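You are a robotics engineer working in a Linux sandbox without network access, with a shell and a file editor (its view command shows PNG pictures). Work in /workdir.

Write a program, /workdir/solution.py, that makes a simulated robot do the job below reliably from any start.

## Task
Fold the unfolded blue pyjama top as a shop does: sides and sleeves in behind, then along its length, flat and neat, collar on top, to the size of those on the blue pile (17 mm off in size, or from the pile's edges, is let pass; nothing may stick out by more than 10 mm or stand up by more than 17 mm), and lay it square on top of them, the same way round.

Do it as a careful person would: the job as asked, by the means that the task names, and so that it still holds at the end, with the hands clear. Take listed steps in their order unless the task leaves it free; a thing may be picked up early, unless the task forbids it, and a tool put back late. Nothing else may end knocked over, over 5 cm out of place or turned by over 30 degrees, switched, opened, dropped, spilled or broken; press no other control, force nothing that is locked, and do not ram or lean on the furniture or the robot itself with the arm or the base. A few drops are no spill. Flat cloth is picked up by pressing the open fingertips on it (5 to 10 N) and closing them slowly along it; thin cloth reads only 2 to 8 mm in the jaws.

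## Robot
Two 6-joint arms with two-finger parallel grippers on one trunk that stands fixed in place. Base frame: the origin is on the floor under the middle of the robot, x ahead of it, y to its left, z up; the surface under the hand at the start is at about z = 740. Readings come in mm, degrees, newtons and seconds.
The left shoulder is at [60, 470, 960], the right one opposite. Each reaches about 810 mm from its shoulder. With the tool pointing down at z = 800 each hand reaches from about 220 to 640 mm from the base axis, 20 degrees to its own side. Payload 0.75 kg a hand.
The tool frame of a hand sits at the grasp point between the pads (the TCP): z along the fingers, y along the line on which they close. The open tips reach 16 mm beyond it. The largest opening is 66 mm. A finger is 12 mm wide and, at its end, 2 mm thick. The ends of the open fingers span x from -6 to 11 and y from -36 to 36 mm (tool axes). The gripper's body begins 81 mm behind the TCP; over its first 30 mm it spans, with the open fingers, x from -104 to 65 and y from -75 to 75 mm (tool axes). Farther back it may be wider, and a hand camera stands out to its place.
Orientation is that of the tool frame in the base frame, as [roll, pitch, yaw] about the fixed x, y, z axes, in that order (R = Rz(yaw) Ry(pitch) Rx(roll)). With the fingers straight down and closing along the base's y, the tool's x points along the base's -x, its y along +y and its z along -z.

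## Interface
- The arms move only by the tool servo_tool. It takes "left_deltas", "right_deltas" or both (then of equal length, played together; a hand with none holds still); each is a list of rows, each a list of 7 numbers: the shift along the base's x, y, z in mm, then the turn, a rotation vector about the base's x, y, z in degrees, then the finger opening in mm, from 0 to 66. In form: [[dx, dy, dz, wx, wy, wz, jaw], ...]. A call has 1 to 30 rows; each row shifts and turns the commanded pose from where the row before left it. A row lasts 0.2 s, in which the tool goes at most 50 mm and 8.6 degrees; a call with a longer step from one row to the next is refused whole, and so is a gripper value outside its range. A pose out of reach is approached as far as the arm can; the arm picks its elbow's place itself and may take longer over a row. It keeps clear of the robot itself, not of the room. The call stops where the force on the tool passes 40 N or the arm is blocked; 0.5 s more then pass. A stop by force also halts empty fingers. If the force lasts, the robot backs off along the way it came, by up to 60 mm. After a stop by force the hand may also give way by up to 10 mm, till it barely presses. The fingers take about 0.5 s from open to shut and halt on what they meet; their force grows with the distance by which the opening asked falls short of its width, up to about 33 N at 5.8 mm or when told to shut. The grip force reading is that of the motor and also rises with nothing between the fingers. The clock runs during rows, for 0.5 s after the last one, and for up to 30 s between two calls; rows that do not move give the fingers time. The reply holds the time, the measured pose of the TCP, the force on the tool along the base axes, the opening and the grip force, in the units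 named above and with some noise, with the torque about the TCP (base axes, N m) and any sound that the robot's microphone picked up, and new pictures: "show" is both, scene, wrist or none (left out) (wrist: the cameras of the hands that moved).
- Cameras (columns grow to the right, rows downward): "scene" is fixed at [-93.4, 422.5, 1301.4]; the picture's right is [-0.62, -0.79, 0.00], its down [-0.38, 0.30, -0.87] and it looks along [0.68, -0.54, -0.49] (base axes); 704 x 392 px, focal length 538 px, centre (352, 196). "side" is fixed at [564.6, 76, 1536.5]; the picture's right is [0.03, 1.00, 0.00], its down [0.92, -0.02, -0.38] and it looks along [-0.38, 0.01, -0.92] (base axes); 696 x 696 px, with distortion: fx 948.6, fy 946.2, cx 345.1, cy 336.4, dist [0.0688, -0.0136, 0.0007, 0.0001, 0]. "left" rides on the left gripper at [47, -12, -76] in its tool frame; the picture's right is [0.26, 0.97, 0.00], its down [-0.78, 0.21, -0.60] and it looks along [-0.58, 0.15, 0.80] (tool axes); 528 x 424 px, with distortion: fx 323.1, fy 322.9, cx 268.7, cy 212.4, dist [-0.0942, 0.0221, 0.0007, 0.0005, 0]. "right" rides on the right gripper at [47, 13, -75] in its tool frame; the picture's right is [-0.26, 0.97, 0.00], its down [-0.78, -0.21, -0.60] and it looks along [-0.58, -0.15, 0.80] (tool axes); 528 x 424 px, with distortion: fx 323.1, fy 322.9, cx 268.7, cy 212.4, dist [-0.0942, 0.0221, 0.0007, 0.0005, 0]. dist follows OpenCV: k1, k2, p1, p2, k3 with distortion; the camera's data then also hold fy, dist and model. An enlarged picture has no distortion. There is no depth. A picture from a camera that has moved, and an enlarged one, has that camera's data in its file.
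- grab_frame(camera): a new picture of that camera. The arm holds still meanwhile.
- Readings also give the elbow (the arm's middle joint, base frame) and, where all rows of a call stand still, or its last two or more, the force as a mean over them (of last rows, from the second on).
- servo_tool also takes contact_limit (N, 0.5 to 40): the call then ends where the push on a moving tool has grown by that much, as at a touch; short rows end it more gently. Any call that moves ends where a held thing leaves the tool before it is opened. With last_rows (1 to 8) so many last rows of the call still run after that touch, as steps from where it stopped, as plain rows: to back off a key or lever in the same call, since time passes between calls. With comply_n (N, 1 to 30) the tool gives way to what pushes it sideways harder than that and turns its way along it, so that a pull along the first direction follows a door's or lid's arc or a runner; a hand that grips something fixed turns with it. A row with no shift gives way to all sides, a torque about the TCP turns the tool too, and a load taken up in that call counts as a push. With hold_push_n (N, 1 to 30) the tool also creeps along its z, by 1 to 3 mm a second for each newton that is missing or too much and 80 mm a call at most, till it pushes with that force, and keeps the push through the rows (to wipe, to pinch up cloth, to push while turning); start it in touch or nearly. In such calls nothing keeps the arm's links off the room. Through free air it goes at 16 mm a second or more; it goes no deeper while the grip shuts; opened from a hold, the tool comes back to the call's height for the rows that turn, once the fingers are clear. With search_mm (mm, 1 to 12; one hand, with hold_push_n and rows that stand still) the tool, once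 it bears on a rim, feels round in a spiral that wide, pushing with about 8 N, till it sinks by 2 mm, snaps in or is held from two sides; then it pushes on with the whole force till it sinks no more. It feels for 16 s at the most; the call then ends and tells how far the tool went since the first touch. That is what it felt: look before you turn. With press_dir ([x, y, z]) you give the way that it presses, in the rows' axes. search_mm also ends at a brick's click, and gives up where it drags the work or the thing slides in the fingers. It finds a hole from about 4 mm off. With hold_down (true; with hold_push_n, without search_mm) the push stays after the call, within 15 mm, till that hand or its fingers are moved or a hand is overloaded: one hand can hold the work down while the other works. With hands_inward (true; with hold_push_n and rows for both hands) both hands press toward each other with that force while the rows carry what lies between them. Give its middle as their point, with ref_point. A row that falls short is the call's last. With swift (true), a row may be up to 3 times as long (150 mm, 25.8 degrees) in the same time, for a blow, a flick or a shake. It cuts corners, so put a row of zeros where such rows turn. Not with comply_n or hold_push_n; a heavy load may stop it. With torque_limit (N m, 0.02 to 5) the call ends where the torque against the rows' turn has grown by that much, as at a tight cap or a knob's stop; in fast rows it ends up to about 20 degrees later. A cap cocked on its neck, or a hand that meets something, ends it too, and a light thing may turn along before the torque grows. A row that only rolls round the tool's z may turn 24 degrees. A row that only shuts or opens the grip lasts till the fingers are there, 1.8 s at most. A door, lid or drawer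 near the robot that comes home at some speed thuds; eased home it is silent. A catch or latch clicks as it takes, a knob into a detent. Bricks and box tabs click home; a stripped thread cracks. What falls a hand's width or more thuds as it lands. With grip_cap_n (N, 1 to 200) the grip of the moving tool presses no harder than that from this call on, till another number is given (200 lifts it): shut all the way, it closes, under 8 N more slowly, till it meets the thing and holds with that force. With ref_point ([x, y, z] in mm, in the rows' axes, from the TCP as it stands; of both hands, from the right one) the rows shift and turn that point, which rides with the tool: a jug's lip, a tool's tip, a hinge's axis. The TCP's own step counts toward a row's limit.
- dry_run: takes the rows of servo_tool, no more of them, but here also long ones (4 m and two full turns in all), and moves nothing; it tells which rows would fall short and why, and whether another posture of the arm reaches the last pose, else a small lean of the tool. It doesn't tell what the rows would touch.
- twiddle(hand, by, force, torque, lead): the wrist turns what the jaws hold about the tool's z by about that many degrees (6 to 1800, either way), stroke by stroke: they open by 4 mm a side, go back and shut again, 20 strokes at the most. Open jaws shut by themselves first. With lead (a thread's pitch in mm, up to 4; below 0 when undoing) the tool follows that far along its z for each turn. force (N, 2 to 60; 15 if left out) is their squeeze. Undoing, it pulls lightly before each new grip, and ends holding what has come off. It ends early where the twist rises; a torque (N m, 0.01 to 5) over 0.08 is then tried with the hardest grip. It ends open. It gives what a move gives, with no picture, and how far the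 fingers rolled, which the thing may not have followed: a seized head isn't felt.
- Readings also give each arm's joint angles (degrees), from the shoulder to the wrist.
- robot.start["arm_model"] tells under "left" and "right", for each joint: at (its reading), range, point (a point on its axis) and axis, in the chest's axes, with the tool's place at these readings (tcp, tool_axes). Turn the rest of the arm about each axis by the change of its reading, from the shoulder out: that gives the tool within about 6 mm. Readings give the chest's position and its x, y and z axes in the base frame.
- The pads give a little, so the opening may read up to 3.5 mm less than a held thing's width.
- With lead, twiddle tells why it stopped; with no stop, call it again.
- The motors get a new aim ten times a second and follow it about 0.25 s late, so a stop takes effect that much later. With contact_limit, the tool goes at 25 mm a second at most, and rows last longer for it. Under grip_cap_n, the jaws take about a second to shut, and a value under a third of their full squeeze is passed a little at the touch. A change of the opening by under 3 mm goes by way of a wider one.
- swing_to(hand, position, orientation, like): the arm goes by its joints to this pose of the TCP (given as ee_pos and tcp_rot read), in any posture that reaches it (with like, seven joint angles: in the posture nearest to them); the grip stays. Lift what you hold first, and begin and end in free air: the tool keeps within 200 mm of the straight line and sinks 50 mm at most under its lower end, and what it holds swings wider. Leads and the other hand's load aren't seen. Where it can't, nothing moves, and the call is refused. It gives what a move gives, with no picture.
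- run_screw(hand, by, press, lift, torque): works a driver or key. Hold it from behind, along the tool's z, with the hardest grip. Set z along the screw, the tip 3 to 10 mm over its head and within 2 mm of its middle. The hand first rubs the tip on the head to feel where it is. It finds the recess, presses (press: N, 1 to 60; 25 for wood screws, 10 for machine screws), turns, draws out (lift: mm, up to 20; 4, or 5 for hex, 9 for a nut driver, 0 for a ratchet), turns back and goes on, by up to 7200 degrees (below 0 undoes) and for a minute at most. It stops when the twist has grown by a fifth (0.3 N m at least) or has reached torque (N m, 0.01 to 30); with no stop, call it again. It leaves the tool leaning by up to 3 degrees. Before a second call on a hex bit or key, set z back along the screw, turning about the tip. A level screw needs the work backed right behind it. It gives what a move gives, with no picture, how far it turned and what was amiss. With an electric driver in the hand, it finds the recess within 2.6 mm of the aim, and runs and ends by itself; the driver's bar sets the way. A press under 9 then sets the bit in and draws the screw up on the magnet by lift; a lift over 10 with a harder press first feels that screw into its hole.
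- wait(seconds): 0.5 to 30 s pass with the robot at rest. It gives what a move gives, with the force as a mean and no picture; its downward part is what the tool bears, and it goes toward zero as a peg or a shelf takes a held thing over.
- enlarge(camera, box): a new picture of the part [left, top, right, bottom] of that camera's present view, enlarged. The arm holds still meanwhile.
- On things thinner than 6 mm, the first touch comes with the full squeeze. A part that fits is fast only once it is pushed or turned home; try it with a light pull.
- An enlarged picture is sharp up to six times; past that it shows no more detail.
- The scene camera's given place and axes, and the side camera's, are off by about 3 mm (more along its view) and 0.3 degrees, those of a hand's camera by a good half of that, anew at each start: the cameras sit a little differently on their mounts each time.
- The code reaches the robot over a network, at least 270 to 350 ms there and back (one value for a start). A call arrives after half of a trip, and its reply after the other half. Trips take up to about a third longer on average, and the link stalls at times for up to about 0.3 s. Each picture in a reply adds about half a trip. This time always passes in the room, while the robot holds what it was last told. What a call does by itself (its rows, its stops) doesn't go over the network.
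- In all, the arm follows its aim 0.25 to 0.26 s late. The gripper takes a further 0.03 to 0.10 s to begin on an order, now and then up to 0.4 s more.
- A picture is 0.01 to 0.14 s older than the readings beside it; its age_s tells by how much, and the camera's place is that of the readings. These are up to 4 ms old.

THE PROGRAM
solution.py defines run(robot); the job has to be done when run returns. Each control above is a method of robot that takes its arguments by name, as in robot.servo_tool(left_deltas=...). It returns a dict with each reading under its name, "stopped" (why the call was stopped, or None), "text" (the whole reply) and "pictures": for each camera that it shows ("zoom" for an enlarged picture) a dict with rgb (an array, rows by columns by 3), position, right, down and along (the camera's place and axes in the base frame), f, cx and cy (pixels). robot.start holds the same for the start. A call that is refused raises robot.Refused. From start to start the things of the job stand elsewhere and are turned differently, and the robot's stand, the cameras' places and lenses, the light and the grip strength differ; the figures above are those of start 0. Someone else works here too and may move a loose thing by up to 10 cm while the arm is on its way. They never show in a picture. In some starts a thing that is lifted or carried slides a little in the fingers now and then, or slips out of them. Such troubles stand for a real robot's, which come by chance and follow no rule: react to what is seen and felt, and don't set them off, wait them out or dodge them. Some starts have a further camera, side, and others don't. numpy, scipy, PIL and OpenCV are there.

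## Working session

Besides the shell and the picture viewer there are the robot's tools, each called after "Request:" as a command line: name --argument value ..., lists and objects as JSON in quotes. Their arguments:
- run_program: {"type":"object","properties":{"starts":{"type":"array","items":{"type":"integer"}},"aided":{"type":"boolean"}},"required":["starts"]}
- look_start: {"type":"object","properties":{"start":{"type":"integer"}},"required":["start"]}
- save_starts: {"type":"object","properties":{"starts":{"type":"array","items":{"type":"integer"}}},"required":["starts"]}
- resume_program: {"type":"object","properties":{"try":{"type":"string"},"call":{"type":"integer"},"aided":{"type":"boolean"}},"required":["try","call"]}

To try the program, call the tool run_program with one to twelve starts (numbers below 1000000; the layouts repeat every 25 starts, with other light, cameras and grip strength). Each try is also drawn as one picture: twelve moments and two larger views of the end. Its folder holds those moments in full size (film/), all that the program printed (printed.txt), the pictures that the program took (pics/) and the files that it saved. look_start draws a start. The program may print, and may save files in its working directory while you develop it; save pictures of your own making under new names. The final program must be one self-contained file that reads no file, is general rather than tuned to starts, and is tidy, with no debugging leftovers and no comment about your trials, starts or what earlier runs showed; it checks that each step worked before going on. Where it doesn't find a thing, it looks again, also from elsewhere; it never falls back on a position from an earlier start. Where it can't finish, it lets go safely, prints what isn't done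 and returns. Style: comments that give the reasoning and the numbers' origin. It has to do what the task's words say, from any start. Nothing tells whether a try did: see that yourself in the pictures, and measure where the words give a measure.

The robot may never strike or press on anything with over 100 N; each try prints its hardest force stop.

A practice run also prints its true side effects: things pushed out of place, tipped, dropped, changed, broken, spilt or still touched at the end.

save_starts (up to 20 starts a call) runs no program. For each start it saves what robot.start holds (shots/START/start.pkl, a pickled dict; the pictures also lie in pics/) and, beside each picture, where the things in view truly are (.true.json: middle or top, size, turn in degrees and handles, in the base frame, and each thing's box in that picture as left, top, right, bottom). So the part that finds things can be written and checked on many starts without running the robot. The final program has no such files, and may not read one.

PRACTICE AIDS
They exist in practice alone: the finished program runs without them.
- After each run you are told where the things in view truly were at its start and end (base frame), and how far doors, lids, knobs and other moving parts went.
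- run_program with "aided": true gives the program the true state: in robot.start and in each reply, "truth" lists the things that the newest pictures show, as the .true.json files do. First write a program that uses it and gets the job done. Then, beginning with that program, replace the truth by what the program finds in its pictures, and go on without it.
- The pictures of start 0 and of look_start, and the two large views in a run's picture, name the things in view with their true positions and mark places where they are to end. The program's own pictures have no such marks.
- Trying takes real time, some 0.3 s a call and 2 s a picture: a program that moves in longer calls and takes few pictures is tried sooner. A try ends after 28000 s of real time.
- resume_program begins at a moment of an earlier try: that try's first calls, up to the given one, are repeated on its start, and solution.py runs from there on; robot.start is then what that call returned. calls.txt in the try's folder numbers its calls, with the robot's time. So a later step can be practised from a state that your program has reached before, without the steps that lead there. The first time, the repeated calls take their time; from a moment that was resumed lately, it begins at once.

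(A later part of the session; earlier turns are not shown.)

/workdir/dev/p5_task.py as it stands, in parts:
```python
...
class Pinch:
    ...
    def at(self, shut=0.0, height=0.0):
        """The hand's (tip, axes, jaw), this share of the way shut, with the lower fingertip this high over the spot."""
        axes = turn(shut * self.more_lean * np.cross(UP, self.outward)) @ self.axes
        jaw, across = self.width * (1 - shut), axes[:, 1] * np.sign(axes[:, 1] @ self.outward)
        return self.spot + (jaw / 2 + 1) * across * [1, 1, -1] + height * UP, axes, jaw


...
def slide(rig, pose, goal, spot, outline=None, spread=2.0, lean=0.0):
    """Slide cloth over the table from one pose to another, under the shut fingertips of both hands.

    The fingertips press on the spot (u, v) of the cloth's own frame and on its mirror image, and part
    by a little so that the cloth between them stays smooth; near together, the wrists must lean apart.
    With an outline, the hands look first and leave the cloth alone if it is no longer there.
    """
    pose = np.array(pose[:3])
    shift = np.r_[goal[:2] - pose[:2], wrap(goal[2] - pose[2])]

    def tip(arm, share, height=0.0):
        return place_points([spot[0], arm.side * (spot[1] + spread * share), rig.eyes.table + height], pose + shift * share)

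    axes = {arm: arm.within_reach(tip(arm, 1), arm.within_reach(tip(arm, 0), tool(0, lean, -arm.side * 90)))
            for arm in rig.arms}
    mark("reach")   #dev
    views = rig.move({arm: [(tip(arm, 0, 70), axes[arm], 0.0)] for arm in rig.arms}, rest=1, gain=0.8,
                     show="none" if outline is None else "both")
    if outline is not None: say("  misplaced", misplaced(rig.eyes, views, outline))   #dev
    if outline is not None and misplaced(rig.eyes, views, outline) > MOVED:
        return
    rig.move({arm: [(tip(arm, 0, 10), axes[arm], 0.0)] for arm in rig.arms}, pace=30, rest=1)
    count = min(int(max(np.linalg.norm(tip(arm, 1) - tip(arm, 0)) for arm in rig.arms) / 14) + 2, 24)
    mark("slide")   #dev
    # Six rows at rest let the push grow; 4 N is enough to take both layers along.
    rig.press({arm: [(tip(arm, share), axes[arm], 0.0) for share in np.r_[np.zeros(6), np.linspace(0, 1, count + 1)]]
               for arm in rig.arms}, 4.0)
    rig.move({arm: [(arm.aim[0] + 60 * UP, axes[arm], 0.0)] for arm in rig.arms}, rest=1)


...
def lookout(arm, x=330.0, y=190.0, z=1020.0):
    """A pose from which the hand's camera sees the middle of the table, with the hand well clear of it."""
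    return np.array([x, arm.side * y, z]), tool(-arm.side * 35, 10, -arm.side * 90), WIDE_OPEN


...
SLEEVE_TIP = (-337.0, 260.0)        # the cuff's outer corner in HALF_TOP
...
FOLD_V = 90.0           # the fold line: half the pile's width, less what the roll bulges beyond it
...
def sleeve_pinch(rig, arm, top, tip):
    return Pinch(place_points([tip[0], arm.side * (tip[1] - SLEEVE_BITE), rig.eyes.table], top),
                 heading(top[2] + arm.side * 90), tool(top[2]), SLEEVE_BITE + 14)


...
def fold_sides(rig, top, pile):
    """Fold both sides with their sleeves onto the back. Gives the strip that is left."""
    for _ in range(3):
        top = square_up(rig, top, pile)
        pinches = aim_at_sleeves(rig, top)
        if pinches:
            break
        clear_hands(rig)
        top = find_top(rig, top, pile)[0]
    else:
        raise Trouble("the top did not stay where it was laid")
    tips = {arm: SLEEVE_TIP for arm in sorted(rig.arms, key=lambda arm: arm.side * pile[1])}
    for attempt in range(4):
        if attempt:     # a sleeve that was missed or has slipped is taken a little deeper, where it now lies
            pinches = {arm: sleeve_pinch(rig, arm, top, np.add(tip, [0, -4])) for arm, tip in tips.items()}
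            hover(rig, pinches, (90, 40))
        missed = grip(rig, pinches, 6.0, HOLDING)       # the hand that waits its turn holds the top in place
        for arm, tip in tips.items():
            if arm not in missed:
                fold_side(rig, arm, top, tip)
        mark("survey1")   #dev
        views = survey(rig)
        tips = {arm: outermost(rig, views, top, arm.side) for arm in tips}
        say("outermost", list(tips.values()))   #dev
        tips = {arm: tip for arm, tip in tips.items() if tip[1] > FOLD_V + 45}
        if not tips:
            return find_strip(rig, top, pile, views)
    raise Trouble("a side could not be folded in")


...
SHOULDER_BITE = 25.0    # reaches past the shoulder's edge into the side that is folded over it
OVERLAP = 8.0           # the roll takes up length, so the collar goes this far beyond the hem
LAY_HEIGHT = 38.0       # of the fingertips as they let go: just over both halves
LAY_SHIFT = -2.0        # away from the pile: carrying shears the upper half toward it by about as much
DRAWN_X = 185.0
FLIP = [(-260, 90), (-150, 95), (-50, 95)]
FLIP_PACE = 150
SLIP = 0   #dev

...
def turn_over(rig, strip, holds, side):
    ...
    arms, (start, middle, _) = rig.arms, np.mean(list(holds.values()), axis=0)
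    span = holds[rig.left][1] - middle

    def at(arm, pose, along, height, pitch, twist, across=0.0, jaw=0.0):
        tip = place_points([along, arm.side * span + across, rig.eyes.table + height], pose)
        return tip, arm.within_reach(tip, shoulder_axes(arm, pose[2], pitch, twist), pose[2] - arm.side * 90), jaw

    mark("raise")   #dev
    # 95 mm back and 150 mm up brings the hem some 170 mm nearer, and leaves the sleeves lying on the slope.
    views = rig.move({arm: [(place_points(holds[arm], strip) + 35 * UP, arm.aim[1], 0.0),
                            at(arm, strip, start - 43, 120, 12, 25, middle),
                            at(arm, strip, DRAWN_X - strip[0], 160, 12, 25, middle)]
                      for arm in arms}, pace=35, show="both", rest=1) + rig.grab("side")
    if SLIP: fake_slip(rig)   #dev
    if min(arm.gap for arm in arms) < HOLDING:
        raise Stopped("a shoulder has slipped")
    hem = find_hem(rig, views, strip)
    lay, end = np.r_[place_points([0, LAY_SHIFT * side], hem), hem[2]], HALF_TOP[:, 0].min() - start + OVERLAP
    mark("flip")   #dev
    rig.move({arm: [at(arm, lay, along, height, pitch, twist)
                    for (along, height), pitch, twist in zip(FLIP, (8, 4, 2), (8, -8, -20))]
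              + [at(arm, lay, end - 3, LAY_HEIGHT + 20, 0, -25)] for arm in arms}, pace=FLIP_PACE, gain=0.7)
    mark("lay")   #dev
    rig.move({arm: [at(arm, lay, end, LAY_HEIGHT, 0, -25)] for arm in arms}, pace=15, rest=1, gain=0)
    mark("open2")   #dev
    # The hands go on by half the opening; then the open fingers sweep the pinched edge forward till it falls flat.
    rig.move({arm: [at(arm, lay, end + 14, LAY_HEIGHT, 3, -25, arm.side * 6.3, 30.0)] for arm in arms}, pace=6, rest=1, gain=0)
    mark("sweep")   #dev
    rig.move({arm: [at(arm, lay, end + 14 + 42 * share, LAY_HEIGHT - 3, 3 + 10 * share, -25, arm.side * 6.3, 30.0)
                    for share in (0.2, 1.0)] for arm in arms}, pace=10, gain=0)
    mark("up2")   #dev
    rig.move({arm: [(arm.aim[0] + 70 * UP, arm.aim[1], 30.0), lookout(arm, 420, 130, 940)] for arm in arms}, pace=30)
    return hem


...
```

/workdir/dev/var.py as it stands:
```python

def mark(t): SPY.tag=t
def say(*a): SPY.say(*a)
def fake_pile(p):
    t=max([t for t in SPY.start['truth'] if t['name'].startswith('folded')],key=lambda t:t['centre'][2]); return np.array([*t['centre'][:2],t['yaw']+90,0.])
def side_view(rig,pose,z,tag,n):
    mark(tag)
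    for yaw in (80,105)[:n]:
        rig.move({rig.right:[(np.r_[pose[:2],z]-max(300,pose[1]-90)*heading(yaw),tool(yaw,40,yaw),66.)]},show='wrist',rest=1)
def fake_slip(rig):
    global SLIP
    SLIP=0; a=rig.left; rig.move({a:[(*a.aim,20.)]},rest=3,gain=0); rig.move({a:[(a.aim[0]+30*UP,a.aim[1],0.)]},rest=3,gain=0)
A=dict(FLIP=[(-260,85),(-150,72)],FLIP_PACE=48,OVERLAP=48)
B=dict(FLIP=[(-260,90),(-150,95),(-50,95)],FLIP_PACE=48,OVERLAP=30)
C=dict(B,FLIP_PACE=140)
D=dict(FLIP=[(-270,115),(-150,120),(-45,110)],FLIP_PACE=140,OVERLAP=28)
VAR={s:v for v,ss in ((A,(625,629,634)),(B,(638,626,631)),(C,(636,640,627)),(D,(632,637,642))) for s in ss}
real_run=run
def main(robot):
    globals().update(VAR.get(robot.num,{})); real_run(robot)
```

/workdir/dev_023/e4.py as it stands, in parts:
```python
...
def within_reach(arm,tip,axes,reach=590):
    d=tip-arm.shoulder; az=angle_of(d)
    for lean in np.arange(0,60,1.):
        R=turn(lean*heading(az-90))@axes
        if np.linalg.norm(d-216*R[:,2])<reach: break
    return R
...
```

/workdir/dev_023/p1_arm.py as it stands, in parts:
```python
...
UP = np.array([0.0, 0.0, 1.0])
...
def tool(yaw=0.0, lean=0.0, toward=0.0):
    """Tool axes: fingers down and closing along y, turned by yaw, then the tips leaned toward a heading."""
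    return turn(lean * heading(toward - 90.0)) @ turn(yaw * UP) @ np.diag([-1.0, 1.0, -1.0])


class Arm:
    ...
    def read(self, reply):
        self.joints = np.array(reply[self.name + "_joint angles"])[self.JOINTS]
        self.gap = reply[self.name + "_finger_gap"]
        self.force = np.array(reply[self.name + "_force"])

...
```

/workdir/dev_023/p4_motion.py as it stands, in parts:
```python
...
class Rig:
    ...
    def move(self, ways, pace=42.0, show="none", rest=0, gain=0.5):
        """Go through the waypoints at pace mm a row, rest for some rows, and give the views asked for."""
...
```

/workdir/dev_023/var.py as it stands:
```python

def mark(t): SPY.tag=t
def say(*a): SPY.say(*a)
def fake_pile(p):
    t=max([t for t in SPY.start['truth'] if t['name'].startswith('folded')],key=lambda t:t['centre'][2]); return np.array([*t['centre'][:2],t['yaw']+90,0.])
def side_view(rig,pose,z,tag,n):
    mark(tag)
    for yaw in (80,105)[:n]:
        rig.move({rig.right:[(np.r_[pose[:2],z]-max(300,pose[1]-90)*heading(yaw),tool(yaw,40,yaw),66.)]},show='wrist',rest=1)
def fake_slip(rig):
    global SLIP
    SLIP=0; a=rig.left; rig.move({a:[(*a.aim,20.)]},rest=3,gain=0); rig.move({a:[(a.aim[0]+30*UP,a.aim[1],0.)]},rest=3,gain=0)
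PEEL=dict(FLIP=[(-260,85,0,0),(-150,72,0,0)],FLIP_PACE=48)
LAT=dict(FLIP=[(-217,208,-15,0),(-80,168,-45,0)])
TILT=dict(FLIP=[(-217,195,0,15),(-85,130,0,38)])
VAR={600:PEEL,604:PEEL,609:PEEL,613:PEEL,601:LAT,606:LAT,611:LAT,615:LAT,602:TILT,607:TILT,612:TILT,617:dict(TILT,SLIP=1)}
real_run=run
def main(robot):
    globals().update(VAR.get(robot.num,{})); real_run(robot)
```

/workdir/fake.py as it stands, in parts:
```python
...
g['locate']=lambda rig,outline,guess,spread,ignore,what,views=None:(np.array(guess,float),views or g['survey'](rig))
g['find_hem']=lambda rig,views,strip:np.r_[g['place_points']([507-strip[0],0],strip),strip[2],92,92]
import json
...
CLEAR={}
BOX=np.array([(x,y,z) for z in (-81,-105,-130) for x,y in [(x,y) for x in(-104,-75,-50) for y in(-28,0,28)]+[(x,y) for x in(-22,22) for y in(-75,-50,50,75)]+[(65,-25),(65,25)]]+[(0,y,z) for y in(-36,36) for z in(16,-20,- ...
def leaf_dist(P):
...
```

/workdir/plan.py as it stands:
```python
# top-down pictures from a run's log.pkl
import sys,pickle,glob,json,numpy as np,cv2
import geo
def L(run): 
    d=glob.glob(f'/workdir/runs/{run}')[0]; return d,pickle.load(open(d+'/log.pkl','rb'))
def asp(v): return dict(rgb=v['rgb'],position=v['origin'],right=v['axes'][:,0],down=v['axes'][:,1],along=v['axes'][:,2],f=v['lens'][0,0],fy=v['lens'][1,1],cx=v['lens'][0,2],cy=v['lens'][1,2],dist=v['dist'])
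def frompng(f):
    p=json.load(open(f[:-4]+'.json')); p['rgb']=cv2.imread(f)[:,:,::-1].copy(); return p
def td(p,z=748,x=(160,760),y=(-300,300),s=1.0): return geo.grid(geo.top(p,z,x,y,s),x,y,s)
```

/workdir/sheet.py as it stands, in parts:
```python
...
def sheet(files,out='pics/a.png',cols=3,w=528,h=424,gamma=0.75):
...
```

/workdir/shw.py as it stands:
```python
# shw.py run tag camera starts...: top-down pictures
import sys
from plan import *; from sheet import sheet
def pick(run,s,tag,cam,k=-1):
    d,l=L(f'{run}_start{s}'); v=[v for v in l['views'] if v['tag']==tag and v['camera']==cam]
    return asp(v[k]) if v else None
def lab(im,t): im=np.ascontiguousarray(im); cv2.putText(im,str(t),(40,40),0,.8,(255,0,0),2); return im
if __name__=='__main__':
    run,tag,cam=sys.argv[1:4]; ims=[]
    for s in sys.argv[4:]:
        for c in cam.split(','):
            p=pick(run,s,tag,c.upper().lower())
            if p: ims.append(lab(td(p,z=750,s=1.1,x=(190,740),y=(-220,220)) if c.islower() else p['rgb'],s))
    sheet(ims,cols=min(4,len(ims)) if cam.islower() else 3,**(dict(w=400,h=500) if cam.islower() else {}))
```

```bash
cd /workdir && cp -r dev dev_024 && python3 - <<'E'
s=open('dev/p5_task.py').read()
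def rep(a,b):
    global s
    assert s.count(a)==1,(s.count(a),a); s=s.replace(a,b)
rep('''    axes = {arm: arm.within_reach(tip(arm, 1), arm.within_reach(tip(arm, 0), tool(0, lean, -arm.side * 90)))
            for arm in rig.arms}
''','''    # Far out, the wrists lean straight back: leaning sideways, they would near what stands beside the top.
    axes = {arm: arm.within_reach(tip(arm, 1), arm.within_reach(tip(arm, 0), tool(0, lean, -arm.side * 90), 0.0), 0.0)
            for arm in rig.arms}
''')
rep('''    rig.move({arm: [(arm.aim[0] + 70 * UP, arm.aim[1], 30.0), lookout(arm, 420, 130, 940)] for arm in arms}, pace=30)
''','''    # The hands come back before they turn, so that they swing clear of what stands beside the top.
    rig.move({arm: [(arm.aim[0] + step, arm.aim[1], 30.0) for step in ([0, 0, 70], [-170, arm.side * 25, 130])]
              for arm in arms}, pace=30)
''')
rep('''        if attempt:     # a sleeve that was missed or has slipped is taken a little deeper, where it now lies
            pinches = {arm: sleeve_pinch(rig, arm, top, np.add(tip, [0, -4])) for arm, tip in tips.items()}
''','''        if attempt:
            pinches = {arm: sleeve_pinch(rig, arm, top, tip) for arm, tip in tips.items()}
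''')
rep('''        tips = {arm: tip for arm, tip in tips.items() if tip[1] > FOLD_V + 45}
''','''        # A sleeve that was missed or has slipped is taken again where it now lies. A cuff that seems
        # less than 25 mm out of place is only rucked by the pinch, and is taken just a little deeper.
        tips = {arm: tip if np.linalg.norm(np.subtract(tip, SLEEVE_TIP)) > 25 else np.add(SLEEVE_TIP, [0, -2 - 2 * attempt])
                for arm, tip in tips.items() if tip[1] > FOLD_V + 45}
''')
rep('''OVERLAP = 8.0           # the roll takes up length, so the collar goes this far beyond the hem
''','''DRAWN_X = 185.0         # the shoulders are drawn back to here, 60 mm above the front edge of the robot's stand
# The shoulders' way from the hem and their height: low enough that the sleeves cannot swing out from
# under the upper half, and high enough that it does not drag the lower half along.
TURN_WAY = [(-265, 108), (-150, 113), (-46, 104)]
OVERLAP = 33.0          # the collar's tips go this far beyond the hem, which gives the upper half the pile's length
''')
rep('''LAY_SHIFT = -2.0 ''','''LAY_SHIFT = -8.0 ''')
rep('''DRAWN_X = 185.0
FLIP = [(-260, 90), (-150, 95), (-50, 95)]
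FLIP_PACE = 150
''','')
rep('''    # 95 mm back and 150 mm up brings the hem some 170 mm nearer, and leaves the sleeves lying on the slope.
''','''    # Back and 160 mm up brings the hem some 200 mm nearer, and leaves the sleeves lying on the slope.
''')
rep('''    rig.move({arm: [at(arm, lay, along, height, pitch, twist)
                    for (along, height), pitch, twist in zip(FLIP, (8, 4, 2), (8, -8, -20))]
              + [at(arm, lay, end - 3, LAY_HEIGHT + 20, 0, -25)] for arm in arms}, pace=FLIP_PACE, gain=0.7)
''','''    # Done briskly, the turn is over before the lower half begins to slide.
    rig.move({arm: [at(arm, lay, *point, pitch, twist) for point, pitch, twist in zip(TURN_WAY, (8, 4, 2), (8, -8, -20))]
              + [at(arm, lay, end - 3, LAY_HEIGHT + 20, 0, -25)] for arm in arms}, pace=140, gain=0.7)
''')
open('dev/p5_task.py','w').write(s)
v=open('dev/var.py').read()
v=v[:v.index('A=dict')]+'VAR={}\n'+v[v.index('real_run=run'):]
open('dev/var.py','w').write(v)
E
./mk.sh p5_task var; for s in 626 631 636 633 629 649 648 625 639 641; do python3 fake.py $s | grep -v 'Not done' | cut -c1-200 | head -12; done
```

```text
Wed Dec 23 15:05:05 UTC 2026
626 [591.0, 420.0] 
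   survey0 (31, 'l', (561, 106, 867), (-22, 75, -81))
631 [641.0, 420.0]
636 [641.0, 420.0]
633 [641.0, 420.0]
629 [591.0, 470.0]
649 [591.0, 470.0]
648 [641.0, 420.0]
625 [641.0, 520.0]
639 [641.0, 420.0]
641 [592.0, 520.0]
```

```bash
cd /workdir && grep -E '^#(41|42|43) ' runs/024_start626/log.txt | sed -E 's/F=\[[^]]*\]//g' | cut -c1-170; grep -E '^#(41|42|43) ' /tmp/fake_start626/log.txt | sed -E 's/F=\[[^]]*\]//g' | cut -c1-170; python3 - <<'E'
from shw import *
d,l=L('024_start626')
vs=[v for v in l['views'] if v['tag'] in('raise','reach') and v['camera'] in('scene','side')]
print([(v['n'],v['tag'],v['camera']) for v in vs])
ims=[lab((255*(v['rgb']/255.)**.55).astype('u1'),str(v['n'])) for v in vs][-3:]
sheet(ims,cols=3,w=620,h=420)
E
```

```text
#41 91.9s rt630 turn_over open2 | l [504.7  41.1 779.5] e=[ 1.  -0.5  1. ]  gap=30.4 | r [ 504.9 -121.3  775.8] e=[-0.9 -0.  -2.6]  gap=29.7
#42 93.8s rt647 turn_over sweep | l [546.3  43.  773.8] e=[ 0.6  0.9 -1.7]  gap=30.4 | r [ 548.1 -119.6  776.5] e=[0.2 1.2 1. ]  gap=29.7
#43 99.8s rt653 turn_over up2 | l [421.9 130.8 939.8] e=[ 1.9  0.8 -0.2]  gap=66.1 | r [ 420.9 -129.8  940. ] e=[0.9 0.2 0. ]  gap=65.8
#41 82.0s rt3 turn_over open2 | l [506.9  25.3 778.3] e=[-0.   0.   0.1]  gap=30.0 | r [ 506.9 -141.3  778.3] e=[-0.  -0.   0.1]  gap=30.0
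#42 83.8s rt3 turn_over sweep | l [548.9  25.3 775.3] e=[ 0. -0.  0.]  gap=30.0 | r [ 548.9 -141.3  775.3] e=[0. 0. 0.]  gap=30.0
#43 86.6s rt3 turn_over up2 | l [378.9  50.3 905.3] e=[-0.  0.  0.]  gap=30.0 | r [ 378.9 -166.3  905.3] e=[-0. -0.  0.]  gap=30.0
[(5, 'reach', 'scene'), (11, 'reach', 'scene'), (37, 'raise', 'scene'), (38, 'raise', 'side')]
```

View /workdir/pics/a.png

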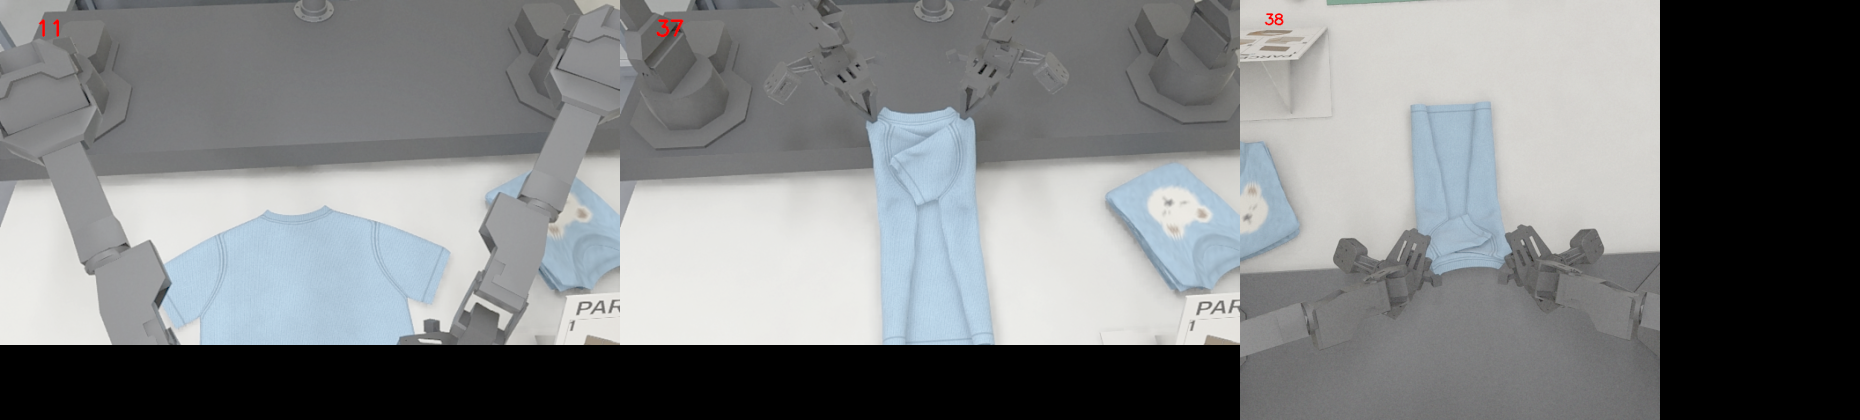

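```bash
cd /workdir && sed -i 's/for x in(-104,-75,-50)/for x in(-128,-104,-75,-50)/; s/\[507-strip\[0\],0\]/[507-strip[0],15]/' fake.py; for s in 626 631 636 633 629 649 635 645; do python3 fake.py $s | grep -v 'Not done' | cut -c1-200 | head -12; done
```

```text
626 [591.0, 420.0] 
   survey0 (31, 'l', (561, 106, 867), (-22, 75, -81)) 
   hover (34, 'l', (382, 201, 791), (-128, 28, -81)) 
   down (22, 'l', (383, 207, 757), (-128, 28, -81)) 
   press (22, 'l', (383, 207, 757), (-128, 28, -81)) 
   close (22, 'l', (383, 187, 757), (-128, 28, -81)) 
   sweep (21, 'l', (554, 43, 786), (-128, -28, -81)) 
   up2 (24, 'l', (554, 43, 809), (-128, -28, -81)) 
   bring (25, 'l', (416, 140, 828), (-128, 28, -81))
631 [641.0, 420.0]
636 [641.0, 420.0]
633 [641.0, 420.0]
629 [591.0, 470.0] 
   down (29, 'l', (377, 221, 762), (-128, 28, -81)) 
   press (29, 'l', (377, 221, 762), (-128, 28, -81)) 
   close (31, 'l', (377, 216, 762), (-128, 28, -81))
649 [591.0, 470.0] 
   down (28, 'l', (375, 232, 762), (-128, 28, -81)) 
   press (28, 'l', (375, 232, 762), (-128, 28, -81)) 
   close (28, 'l', (375, 227, 762), (-128, 28, -81))
635 [591.0, 470.0] 
   down (31, 'l', (383, 210, 759), (-128, 28, -81)) 
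   press (31, 'l', (383, 210, 759), (-128, 28, -81))
645 [591.0, 470.0] 
   down (28, 'l', (375, 227, 760), (-128, 28, -81)) 
   press (28, 'l', (375, 227, 760), (-128, 28, -81)) 
   close (29, 'l', (375, 222, 760), (-128, 28, -81))
```

Request:
run_program --starts '[653,655,658,660,664,666,668,669,670,671,672,673]'

```text
start 653: the program ran to its end; ended at 12 s after 4 calls; force stops 0; side effects: none; picture: runs/025_start653/film.png
truly, at the start (base frame, mm): unfolded blue pyjama top middle [467.0, -88.0, 742.0], its own corners (two of the hem, then the upper outer ends) [[709.0, 63.0, 742.0], [687.0, -269.0, 742.0], [336.0, -332.0, 743.0], [369.0, 171.0, 743.0]], the middle of its top edge [264.0, -75.0, 742.0], 100% lying open; folded blue pyjama top middle [356.0, 378.0, 771.0], turned -82.0 degrees; folded blue pyjama top middle [356.0, 386.0, 750.0], turned -84.0 degrees
truly, at the end (base frame, mm): unfolded blue pyjama top middle [467.0, -88.0, 742.0], its own corners (two of the hem, then the upper outer ends) [[709.0, 63.0, 742.0], [687.0, -269.0, 742.0], [336.0, -332.0, 743.0], [369.0, 171.0, 743.0]], the middle of its top edge [264.0, -75.0, 742.0], 100% lying open; folded blue pyjama top middle [356.0, 378.0, 771.0], turned -82.0 degrees; folded blue pyjama top middle [356.0, 386.0, 750.0], turned -84.0 degrees; parcel leaflet middle [641.0, 420.0, 873.0], turned 90.0 degrees
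                      ~~~~~~~~~^^^^^^
  File "solution.py", line 1206, in fake_pile
    t=max([t for t in SPY.start['truth'] if t['name'].startswith('folded')],key=lambda t:t['centre'][2]); return np.array([*t['centre'][:2],t['yaw']+90,0.])
                      ~~~~~~~~~^^^^^^^^^
KeyError: 'truth'

start 655: the program ran to its end; ended at 11 s after 4 calls; force stops 0; side effects: none; picture: runs/025_start655/film.png
truly, at the start (base frame, mm): unfolded blue pyjama top middle [416.0, -10.0, 742.0], its own corners (two of the hem, then the upper outer ends) [[628.0, 181.0, 742.0], [664.0, -150.0, 742.0], [331.0, -272.0, 742.0], [275.0, 229.0, 743.0]], the middle of its top edge [214.0, -32.0, 742.0], 100% lying open; folded blue pyjama top middle [323.0, 401.0, 771.0], turned -70.0 degrees; folded blue pyjama top middle [321.0, 405.0, 750.0], turned -73.0 degrees; parcel leaflet middle [591.0, 470.0, 873.0], turned 90.0 degrees
truly, at the end (base frame, mm): unfolded blue pyjama top middle [416.0, -10.0, 742.0], its own corners (two of the hem, then the upper outer ends) [[628.0, 181.0, 742.0], [664.0, -150.0, 742.0], [331.0, -272.0, 742.0], [275.0, 229.0, 743.0]], the middle of its top edge [214.0, -32.0, 742.0], 100% lying open; folded blue pyjama top middle [323.0, 401.0, 771.0], turned -70.0 degrees; folded blue pyjama top middle [321.0, 405.0, 750.0], turned -73.0 degrees; parcel leaflet middle [591.0, 470.0, 873.0], turned 90.0 degrees; label feeder middle [859.0, -205.0, 777.0], turned 90.0 degrees; small brown box left top flap middle [826.0, -30.0, 751.0], turned to 0.0 degrees (shut 90.0, open 0.0)
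truly, parts that move: small brown box back top flap turns from 90 (shut) to 0 (open) degrees: 0 at the start, 0 to 0 on the way, 0 at the end; small brown box right top flap turns from 90 (shut) to 0 (open) degrees: -0 at the start, -0 to -0 on the way, -0 at the end; small brown box front top flap turns from 90 (shut) to 0 (open) degrees: 0 at the start, 0 to 0 on the way, 0 at the end; small brown box left top flap turns from 90 (shut) to 0 (open) degrees: 0 at the start, 0 to 0 on the way, 0 at the end
                      ~~~~~~~~~^^^^^^
  File "solution.py", line 1206, in fake_pile
    t=max([t for t in SPY.start['truth'] if t['name'].startswith('folded')],key=lambda t:t['centre'][2]); return np.array([*t['centre'][:2],t['yaw']+90,0.])
                      ~~~~~~~~~^^^^^^^^^
KeyError: 'truth'

start 658: the program ran to its end; ended at 11 s after 4 calls; force stops 0; side effects: none; picture: runs/025_start658/film.png
truly, at the start (base frame, mm): unfolded blue pyjama top middle [429.0, -53.0, 742.0], its own corners (two of the hem, then the upper outer ends) [[643.0, 136.0, 742.0], [676.0, -195.0, 742.0], [341.0, -315.0, 743.0], [289.0, 187.0, 743.0]], the middle of its top edge [227.0, -73.0, 742.0], 100% lying open; folded blue pyjama top middle [386.0, 369.0, 771.0], turned -97.0 degrees; folded blue pyjama top middle [385.0, 366.0, 750.0], turned -100.0 degrees
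truly, at the end (base frame, mm): unfolded blue pyjama top middle [429.0, -53.0, 742.0], its own corners (two of the hem, then the upper outer ends) [[643.0, 136.0, 742.0], [676.0, -195.0, 742.0], [341.0, -315.0, 743.0], [289.0, 187.0, 743.0]], the middle of its top edge [227.0, -73.0, 742.0], 100% lying open; folded blue pyjama top middle [386.0, 369.0, 771.0], turned -97.0 degrees; folded blue pyjama top middle [385.0, 366.0, 750.0], turned -100.0 degrees; parcel leaflet middle [641.0, 420.0, 873.0], turned 90.0 degrees
                      ~~~~~~~~~^^^^^^
  File "solution.py", line 1206, in fake_pile
    t=max([t for t in SPY.start['truth'] if t['name'].startswith('folded')],key=lambda t:t['centre'][2]); return np.array([*t['centre'][:2],t['yaw']+90,0.])
                      ~~~~~~~~~^^^^^^^^^
KeyError: 'truth'

start 660: the program ran to its end; ended at 12 s after 4 calls; force stops 0; side effects: none; picture: runs/025_start660/film.png
truly, at the start (base frame, mm): unfolded blue pyjama top middle [407.0, -57.0, 742.0], its own corners (two of the hem, then the upper outer ends) [[639.0, 109.0, 742.0], [638.0, -224.0, 742.0], [291.0, -309.0, 743.0], [293.0, 195.0, 743.0]], the middle of its top edge [204.0, -57.0, 742.0], 100% lying open; folded blue pyjama top middle [343.0, 382.0, 771.0], turned -89.0 degrees; folded blue pyjama top middle [342.0, 385.0, 750.0], turned -92.0 degrees; parcel leaflet middle [591.0, 470.0, 873.0], turned 90.0 degrees
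truly, at the end (base frame, mm): unfolded blue pyjama top middle [407.0, -57.0, 742.0], its own corners (two of the hem, then the upper outer ends) [[639.0, 109.0, 742.0], [638.0, -224.0, 742.0], [291.0, -309.0, 743.0], [293.0, 195.0, 743.0]], the middle of its top edge [204.0, -57.0, 742.0], 100% lying open; folded blue pyjama top middle [343.0, 382.0, 771.0], turned -89.0 degrees; folded blue pyjama top middle [342.0, 385.0, 750.0], turned -92.0 degrees; parcel leaflet middle [591.0, 470.0, 873.0], turned 90.0 degrees; label feeder middle [859.0, -205.0, 777.0], turned 90.0 degrees
truly, parts that move: small brown box back top flap turns from 90 (shut) to 0 (open) degrees: 0 at the start, 0 to 0 on the way, 0 at the end; small brown box right top flap turns from 90 (shut) to 0 (open) degrees: -0 at the start, -0 to -0 on the way, -0 at the end; small brown box front top flap turns from 90 (shut) to 0 (open) degrees: 0 at the start, 0 to 0 on the way, 0 at the end
                      ~~~~~~~~~^^^^^^
  File "solution.py", line 1206, in fake_pile
    t=max([t for t in SPY.start['truth'] if t['name'].startswith('folded')],key=lambda t:t['centre'][2]); return np.array([*t['centre'][:2],t['yaw']+90,0.])
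                      ~~~~~~~~~^^^^^^^^^
KeyError: 'truth'

start 664: the program ran to its end; ended at 12 s after 4 calls; force stops 0; side effects: none; picture: runs/025_start664/film.png
truly, at the start (base frame, mm): unfolded blue pyjama top middle [474.0, -83.0, 742.0], its own corners (two of the hem, then the upper outer ends) [[715.0, 70.0, 742.0], [695.0, -262.0, 742.0], [345.0, -328.0, 743.0], [374.0, 176.0, 743.0]], the middle of its top edge [271.0, -71.0, 742.0], 100% lying open; folded blue pyjama top middle [348.0, 359.0, 771.0], turned -86.0 degrees; folded blue pyjama top middle [349.0, 364.0, 750.0], turned -88.0 degrees; parcel leaflet middle [641.0, 420.0, 873.0], turned 90.0 degrees
truly, at the end (base frame, mm): unfolded blue pyjama top middle [474.0, -83.0, 742.0], its own corners (two of the hem, then the upper outer ends) [[715.0, 70.0, 742.0], [695.0, -262.0, 742.0], [345.0, -328.0, 743.0], [374.0, 176.0, 743.0]], the middle of its top edge [271.0, -71.0, 742.0], 100% lying open; folded blue pyjama top middle [348.0, 359.0, 771.0], turned -86.0 degrees; folded blue pyjama top middle [349.0, 364.0, 750.0], turned -88.0 degrees; parcel leaflet middle [641.0, 420.0, 873.0], turned 90.0 degrees
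                      ~~~~~~~~~^^^^^^
  File "solution.py", line 1206, in fake_pile
    t=max([t for t in SPY.start['truth'] if t['name'].startswith('folded')],key=lambda t:t['centre'][2]); return np.array([*t['centre'][:2],t['yaw']+90,0.])
                      ~~~~~~~~~^^^^^^^^^
KeyError: 'truth'

start 666: the program ran to its end; ended at 11 s after 4 calls; force stops 0; side effects: none; picture: runs/025_start666/film.png
truly, at the start (base frame, mm): unfolded blue pyjama top middle [432.0, 18.0, 742.0], its own corners (two of the hem, then the upper outer ends) [[633.0, 220.0, 742.0], [688.0, -109.0, 742.0], [360.0, -250.0, 743.0], [278.0, 248.0, 743.0]], the middle of its top edge [232.0, -15.0, 742.0], 100% lying open; folded blue pyjama top middle [329.0, 463.0, 771.0], turned -109.0 degrees; folded blue pyjama top middle [327.0, 468.0, 750.0], turned -111.0 degrees; parcel leaflet middle [592.0, 520.0, 873.0], turned 90.0 degrees
truly, at the end (base frame, mm): unfolded blue pyjama top middle [432.0, 18.0, 742.0], its own corners (two of the hem, then the upper outer ends) [[633.0, 220.0, 742.0], [688.0, -109.0, 742.0], [360.0, -250.0, 743.0], [278.0, 248.0, 743.0]], the middle of its top edge [232.0, -15.0, 742.0], 100% lying open; folded blue pyjama top middle [329.0, 463.0, 771.0], turned -109.0 degrees; folded blue pyjama top middle [327.0, 468.0, 750.0], turned -111.0 degrees; parcel leaflet middle [592.0, 520.0, 873.0], turned 90.0 degrees; label feeder middle [859.0, -155.0, 777.0], turned 90.0 degrees
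truly, parts that move: small brown box back top flap turns from 90 (shut) to 0 (open) degrees: 0 at the start, 0 to 0 on the way, 0 at the end; small brown box front top flap turns from 90 (shut) to 0 (open) degrees: 0 at the start, 0 to 0 on the way, 0 at the end; small brown box right top flap turns from 90 (shut) to 0 (open) degrees: -0 at the start, -0 to -0 on the way, -0 at the end; small brown box left top flap turns from 90 (shut) to 0 (open) degrees: 0 at the start, 0 to 0 on the way, 0 at the end
                      ~~~~~~~~~^^^^^^
  File "solution.py", line 1206, in fake_pile
    t=max([t for t in SPY.start['truth'] if t['name'].startswith('folded')],key=lambda t:t['centre'][2]); return np.array([*t['centre'][:2],t['yaw']+90,0.])
                      ~~~~~~~~~^^^^^^^^^
KeyError: 'truth'

start 668: the program ran to its end; ended at 11 s after 4 calls; force stops 0; side effects: none; picture: runs/025_start668/film.png
truly, at the start (base frame, mm): unfolded blue pyjama top middle [432.0, -21.0, 742.0], its own corners (two of the hem, then the upper outer ends) [[661.0, 148.0, 742.0], [665.0, -185.0, 742.0], [322.0, -274.0, 742.0], [314.0, 230.0, 743.0]], the middle of its top edge [229.0, -24.0, 742.0], 100% lying open; folded blue pyjama top middle [344.0, 369.0, 771.0], turned -88.0 degrees; folded blue pyjama top middle [343.0, 373.0, 750.0], turned -90.0 degrees
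truly, at the end (base frame, mm): unfolded blue pyjama top middle [432.0, -21.0, 742.0], its own corners (two of the hem, then the upper outer ends) [[661.0, 148.0, 742.0], [665.0, -185.0, 742.0], [322.0, -274.0, 742.0], [314.0, 230.0, 743.0]], the middle of its top edge [229.0, -24.0, 742.0], 100% lying open; folded blue pyjama top middle [344.0, 369.0, 771.0], turned -88.0 degrees; folded blue pyjama top middle [343.0, 373.0, 750.0], turned -90.0 degrees; parcel leaflet middle [591.0, 470.0, 873.0], turned 90.0 degrees; label feeder middle [859.0, -205.0, 777.0], turned 90.0 degrees
truly, parts that move: small brown box back top flap turns from 90 (shut) to 0 (open) degrees: 0 at the start, 0 to 0 on the way, 0 at the end; small brown box right top flap turns from 90 (shut) to 0 (open) degrees: -0 at the start, -0 to -0 on the way, -0 at the end; small brown box front top flap turns from 90 (shut) to 0 (open) degrees: 0 at the start, 0 to 0 on the way, 0 at the end
                      ~~~~~~~~~^^^^^^
  File "solution.py", line 1206, in fake_pile
    t=max([t for t in SPY.start['truth'] if t['name'].startswith('folded')],key=lambda t:t['centre'][2]); return np.array([*t['centre'][:2],t['yaw']+90,0.])
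                      ~~~~~~~~~^^^^^^^^^
KeyError: 'truth'

start 669: the program ran to its end; ended at 11 s after 4 calls; force stops 0; side effects: none; picture: runs/025_start669/film.png
truly, at the start (base frame, mm): unfolded blue pyjama top middle [441.0, -62.0, 742.0], its own corners (two of the hem, then the upper outer ends) [[645.0, 137.0, 742.0], [695.0, -192.0, 742.0], [365.0, -329.0, 743.0], [289.0, 170.0, 743.0]], the middle of its top edge [240.0, -93.0, 742.0], 100% lying open; folded blue pyjama top middle [394.0, 370.0, 771.0], turned -95.0 degrees; folded blue pyjama top middle [392.0, 369.0, 750.0], turned -98.0 degrees
truly, at the end (base frame, mm): unfolded blue pyjama top middle [441.0, -62.0, 742.0], its own corners (two of the hem, then the upper outer ends) [[645.0, 137.0, 742.0], [695.0, -192.0, 742.0], [365.0, -329.0, 743.0], [289.0, 170.0, 743.0]], the middle of its top edge [240.0, -93.0, 742.0], 100% lying open; folded blue pyjama top middle [394.0, 370.0, 771.0], turned -95.0 degrees; folded blue pyjama top middle [392.0, 369.0, 750.0], turned -98.0 degrees; parcel leaflet middle [641.0, 420.0, 873.0], turned 90.0 degrees
                      ~~~~~~~~~^^^^^^
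  File "solution.py", line 1206, in fake_pile
    t=max([t for t in SPY.start['truth'] if t['name'].startswith('folded')],key=lambda t:t['centre'][2]); return np.array([*t['centre'][:2],t['yaw']+90,0.])
                      ~~~~~~~~~^^^^^^^^^
KeyError: 'truth'

start 670: the program ran to its end; ended at 12 s after 4 calls; force stops 0; side effects: none; picture: runs/025_start670/film.png
truly, at the start (base frame, mm): unfolded blue pyjama top middle [415.0, -1.0, 742.0], its own corners (two of the hem, then the upper outer ends) [[628.0, 189.0, 742.0], [663.0, -142.0, 742.0], [327.0, -264.0, 743.0], [274.0, 238.0, 743.0]], the middle of its top edge [213.0, -22.0, 742.0], 100% lying open; folded blue pyjama top middle [326.0, 378.0, 771.0], turned -93.0 degrees; folded blue pyjama top middle [325.0, 378.0, 750.0], turned -96.0 degrees
truly, at the end (base frame, mm): unfolded blue pyjama top middle [415.0, -1.0, 742.0], its own corners (two of the hem, then the upper outer ends) [[628.0, 189.0, 742.0], [663.0, -142.0, 742.0], [327.0, -264.0, 743.0], [274.0, 238.0, 743.0]], the middle of its top edge [213.0, -22.0, 742.0], 100% lying open; folded blue pyjama top middle [326.0, 378.0, 771.0], turned -93.0 degrees; folded blue pyjama top middle [325.0, 378.0, 750.0], turned -96.0 degrees; parcel leaflet middle [591.0, 470.0, 873.0], turned 90.0 degrees; label feeder middle [859.0, -205.0, 777.0], turned 90.0 degrees
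truly, parts that move: small brown box back top flap turns from 90 (shut) to 0 (open) degrees: 0 at the start, 0 to 0 on the way, 0 at the end; small brown box right top flap turns from 90 (shut) to 0 (open) degrees: -0 at the start, -0 to -0 on the way, -0 at the end; small brown box front top flap turns from 90 (shut) to 0 (open) degrees: 0 at the start, 0 to 0 on the way, 0 at the end
                      ~~~~~~~~~^^^^^^
  File "solution.py", line 1206, in fake_pile
    t=max([t for t in SPY.start['truth'] if t['name'].startswith('folded')],key=lambda t:t['centre'][2]); return np.array([*t['centre'][:2],t['yaw']+90,0.])
                      ~~~~~~~~~^^^^^^^^^
KeyError: 'truth'

start 671: the program ran to its end; ended at 11 s after 4 calls; force stops 0; side effects: none; picture: runs/025_start671/film.png
truly, at the start (base frame, mm): unfolded blue pyjama top middle [418.0, -24.0, 742.0], its own corners (two of the hem, then the upper outer ends) [[615.0, 182.0, 742.0], [676.0, -145.0, 742.0], [351.0, -293.0, 743.0], [259.0, 203.0, 743.0]], the middle of its top edge [219.0, -62.0, 742.0], 100% lying open; folded blue pyjama top middle [326.0, 403.0, 771.0], turned -81.0 degrees; folded blue pyjama top middle [326.0, 411.0, 750.0], turned -84.0 degrees
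truly, at the end (base frame, mm): unfolded blue pyjama top middle [418.0, -24.0, 742.0], its own corners (two of the hem, then the upper outer ends) [[615.0, 182.0, 742.0], [676.0, -145.0, 742.0], [351.0, -293.0, 743.0], [259.0, 203.0, 743.0]], the middle of its top edge [219.0, -62.0, 742.0], 100% lying open; folded blue pyjama top middle [326.0, 403.0, 771.0], turned -81.0 degrees; folded blue pyjama top middle [326.0, 411.0, 750.0], turned -84.0 degrees; parcel leaflet middle [591.0, 470.0, 873.0], turned 90.0 degrees; label feeder middle [859.0, -205.0, 777.0], turned 90.0 degrees
truly, parts that move: small brown box back top flap turns from 90 (shut) to 0 (open) degrees: 0 at the start, 0 to 0 on the way, 0 at the end; small brown box right top flap turns from 90 (shut) to 0 (open) degrees: -0 at the start, -0 to -0 on the way, -0 at the end; small brown box front top flap turns from 90 (shut) to 0 (open) degrees: 0 at the start, 0 to 0 on the way, 0 at the end
                      ~~~~~~~~~^^^^^^
  File "solution.py", line 1206, in fake_pile
    t=max([t for t in SPY.start['truth'] if t['name'].startswith('folded')],key=lambda t:t['centre'][2]); return np.array([*t['centre'][:2],t['yaw']+90,0.])
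                      ~~~~~~~~~^^^^^^^^^
KeyError: 'truth'

start 672: the program ran to its end; ended at 11 s after 4 calls; force stops 0; side effects: none; picture: runs/025_start672/film.png
truly, at the start (base frame, mm): unfolded blue pyjama top middle [413.0, -41.0, 742.0], its own corners (two of the hem, then the upper outer ends) [[635.0, 138.0, 742.0], [653.0, -195.0, 742.0], [313.0, -300.0, 743.0], [284.0, 204.0, 743.0]], the middle of its top edge [210.0, -53.0, 742.0], 100% lying open; folded blue pyjama top middle [337.0, 385.0, 771.0], turned -84.0 degrees; folded blue pyjama top middle [337.0, 392.0, 750.0], turned -86.0 degrees
truly, at the end (base frame, mm): unfolded blue pyjama top middle [413.0, -41.0, 742.0], its own corners (two of the hem, then the upper outer ends) [[635.0, 138.0, 742.0], [653.0, -195.0, 742.0], [313.0, -300.0, 743.0], [284.0, 204.0, 743.0]], the middle of its top edge [210.0, -53.0, 742.0], 100% lying open; folded blue pyjama top middle [337.0, 385.0, 771.0], turned -84.0 degrees; folded blue pyjama top middle [337.0, 392.0, 750.0], turned -86.0 degrees; parcel leaflet middle [591.0, 470.0, 873.0], turned 90.0 degrees; label feeder middle [859.0, -205.0, 777.0], turned 90.0 degrees; small brown box left top flap middle [826.0, -30.0, 751.0], turned to 0.0 degrees (shut 90.0, open 0.0)
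truly, parts that move: small brown box back top flap turns from 90 (shut) to 0 (open) degrees: 0 at the start, 0 to 0 on the way, 0 at the end; small brown box right top flap turns from 90 (shut) to 0 (open) degrees: -0 at the start, -0 to -0 on the way, -0 at the end; small brown box front top flap turns from 90 (shut) to 0 (open) degrees: 0 at the start, 0 to 0 on the way, 0 at the end; small brown box left top flap turns from 90 (shut) to 0 (open) degrees: 0 at the start, 0 to 0 on the way, 0 at the end
                      ~~~~~~~~~^^^^^^
  File "solution.py", line 1206, in fake_pile
    t=max([t for t in SPY.start['truth'] if t['name'].startswith('folded')],key=lambda t:t['centre'][2]); return np.array([*t['centre'][:2],t['yaw']+90,0.])
                      ~~~~~~~~~^^^^^^^^^
KeyError: 'truth'

start 673: the program ran to its end; ended at 11 s after 4 calls; force stops 0; side effects: none; picture: runs/025_start673/film.png
truly, at the start (base frame, mm): unfolded blue pyjama top middle [445.0, -57.0, 742.0], its own corners (two of the hem, then the upper outer ends) [[656.0, 135.0, 742.0], [694.0, -196.0, 742.0], [359.0, -321.0, 743.0], [302.0, 181.0, 743.0]], the middle of its top edge [243.0, -80.0, 742.0], 100% lying open; folded blue pyjama top middle [355.0, 349.0, 771.0], turned -87.0 degrees; folded blue pyjama top middle [354.0, 354.0, 750.0], turned -90.0 degrees
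truly, at the end (base frame, mm): unfolded blue pyjama top middle [445.0, -57.0, 742.0], its own corners (two of the hem, then the upper outer ends) [[656.0, 135.0, 742.0], [694.0, -196.0, 742.0], [359.0, -321.0, 743.0], [302.0, 181.0, 743.0]], the middle of its top edge [243.0, -80.0, 742.0], 100% lying open; folded blue pyjama top middle [355.0, 349.0, 771.0], turned -87.0 degrees; folded blue pyjama top middle [354.0, 354.0, 750.0], turned -90.0 degrees; parcel leaflet middle [641.0, 420.0, 873.0], turned 90.0 degrees
                      ~~~~~~~~~^^^^^^
  File "solution.py", line 1206, in fake_pile
    t=max([t for t in SPY.start['truth'] if t['name'].startswith('folded')],key=lambda t:t['centre'][2]); return np.array([*t['centre'][:2],t['yaw']+90,0.])
                      ~~~~~~~~~^^^^^^^^^
KeyError: 'truth'
```

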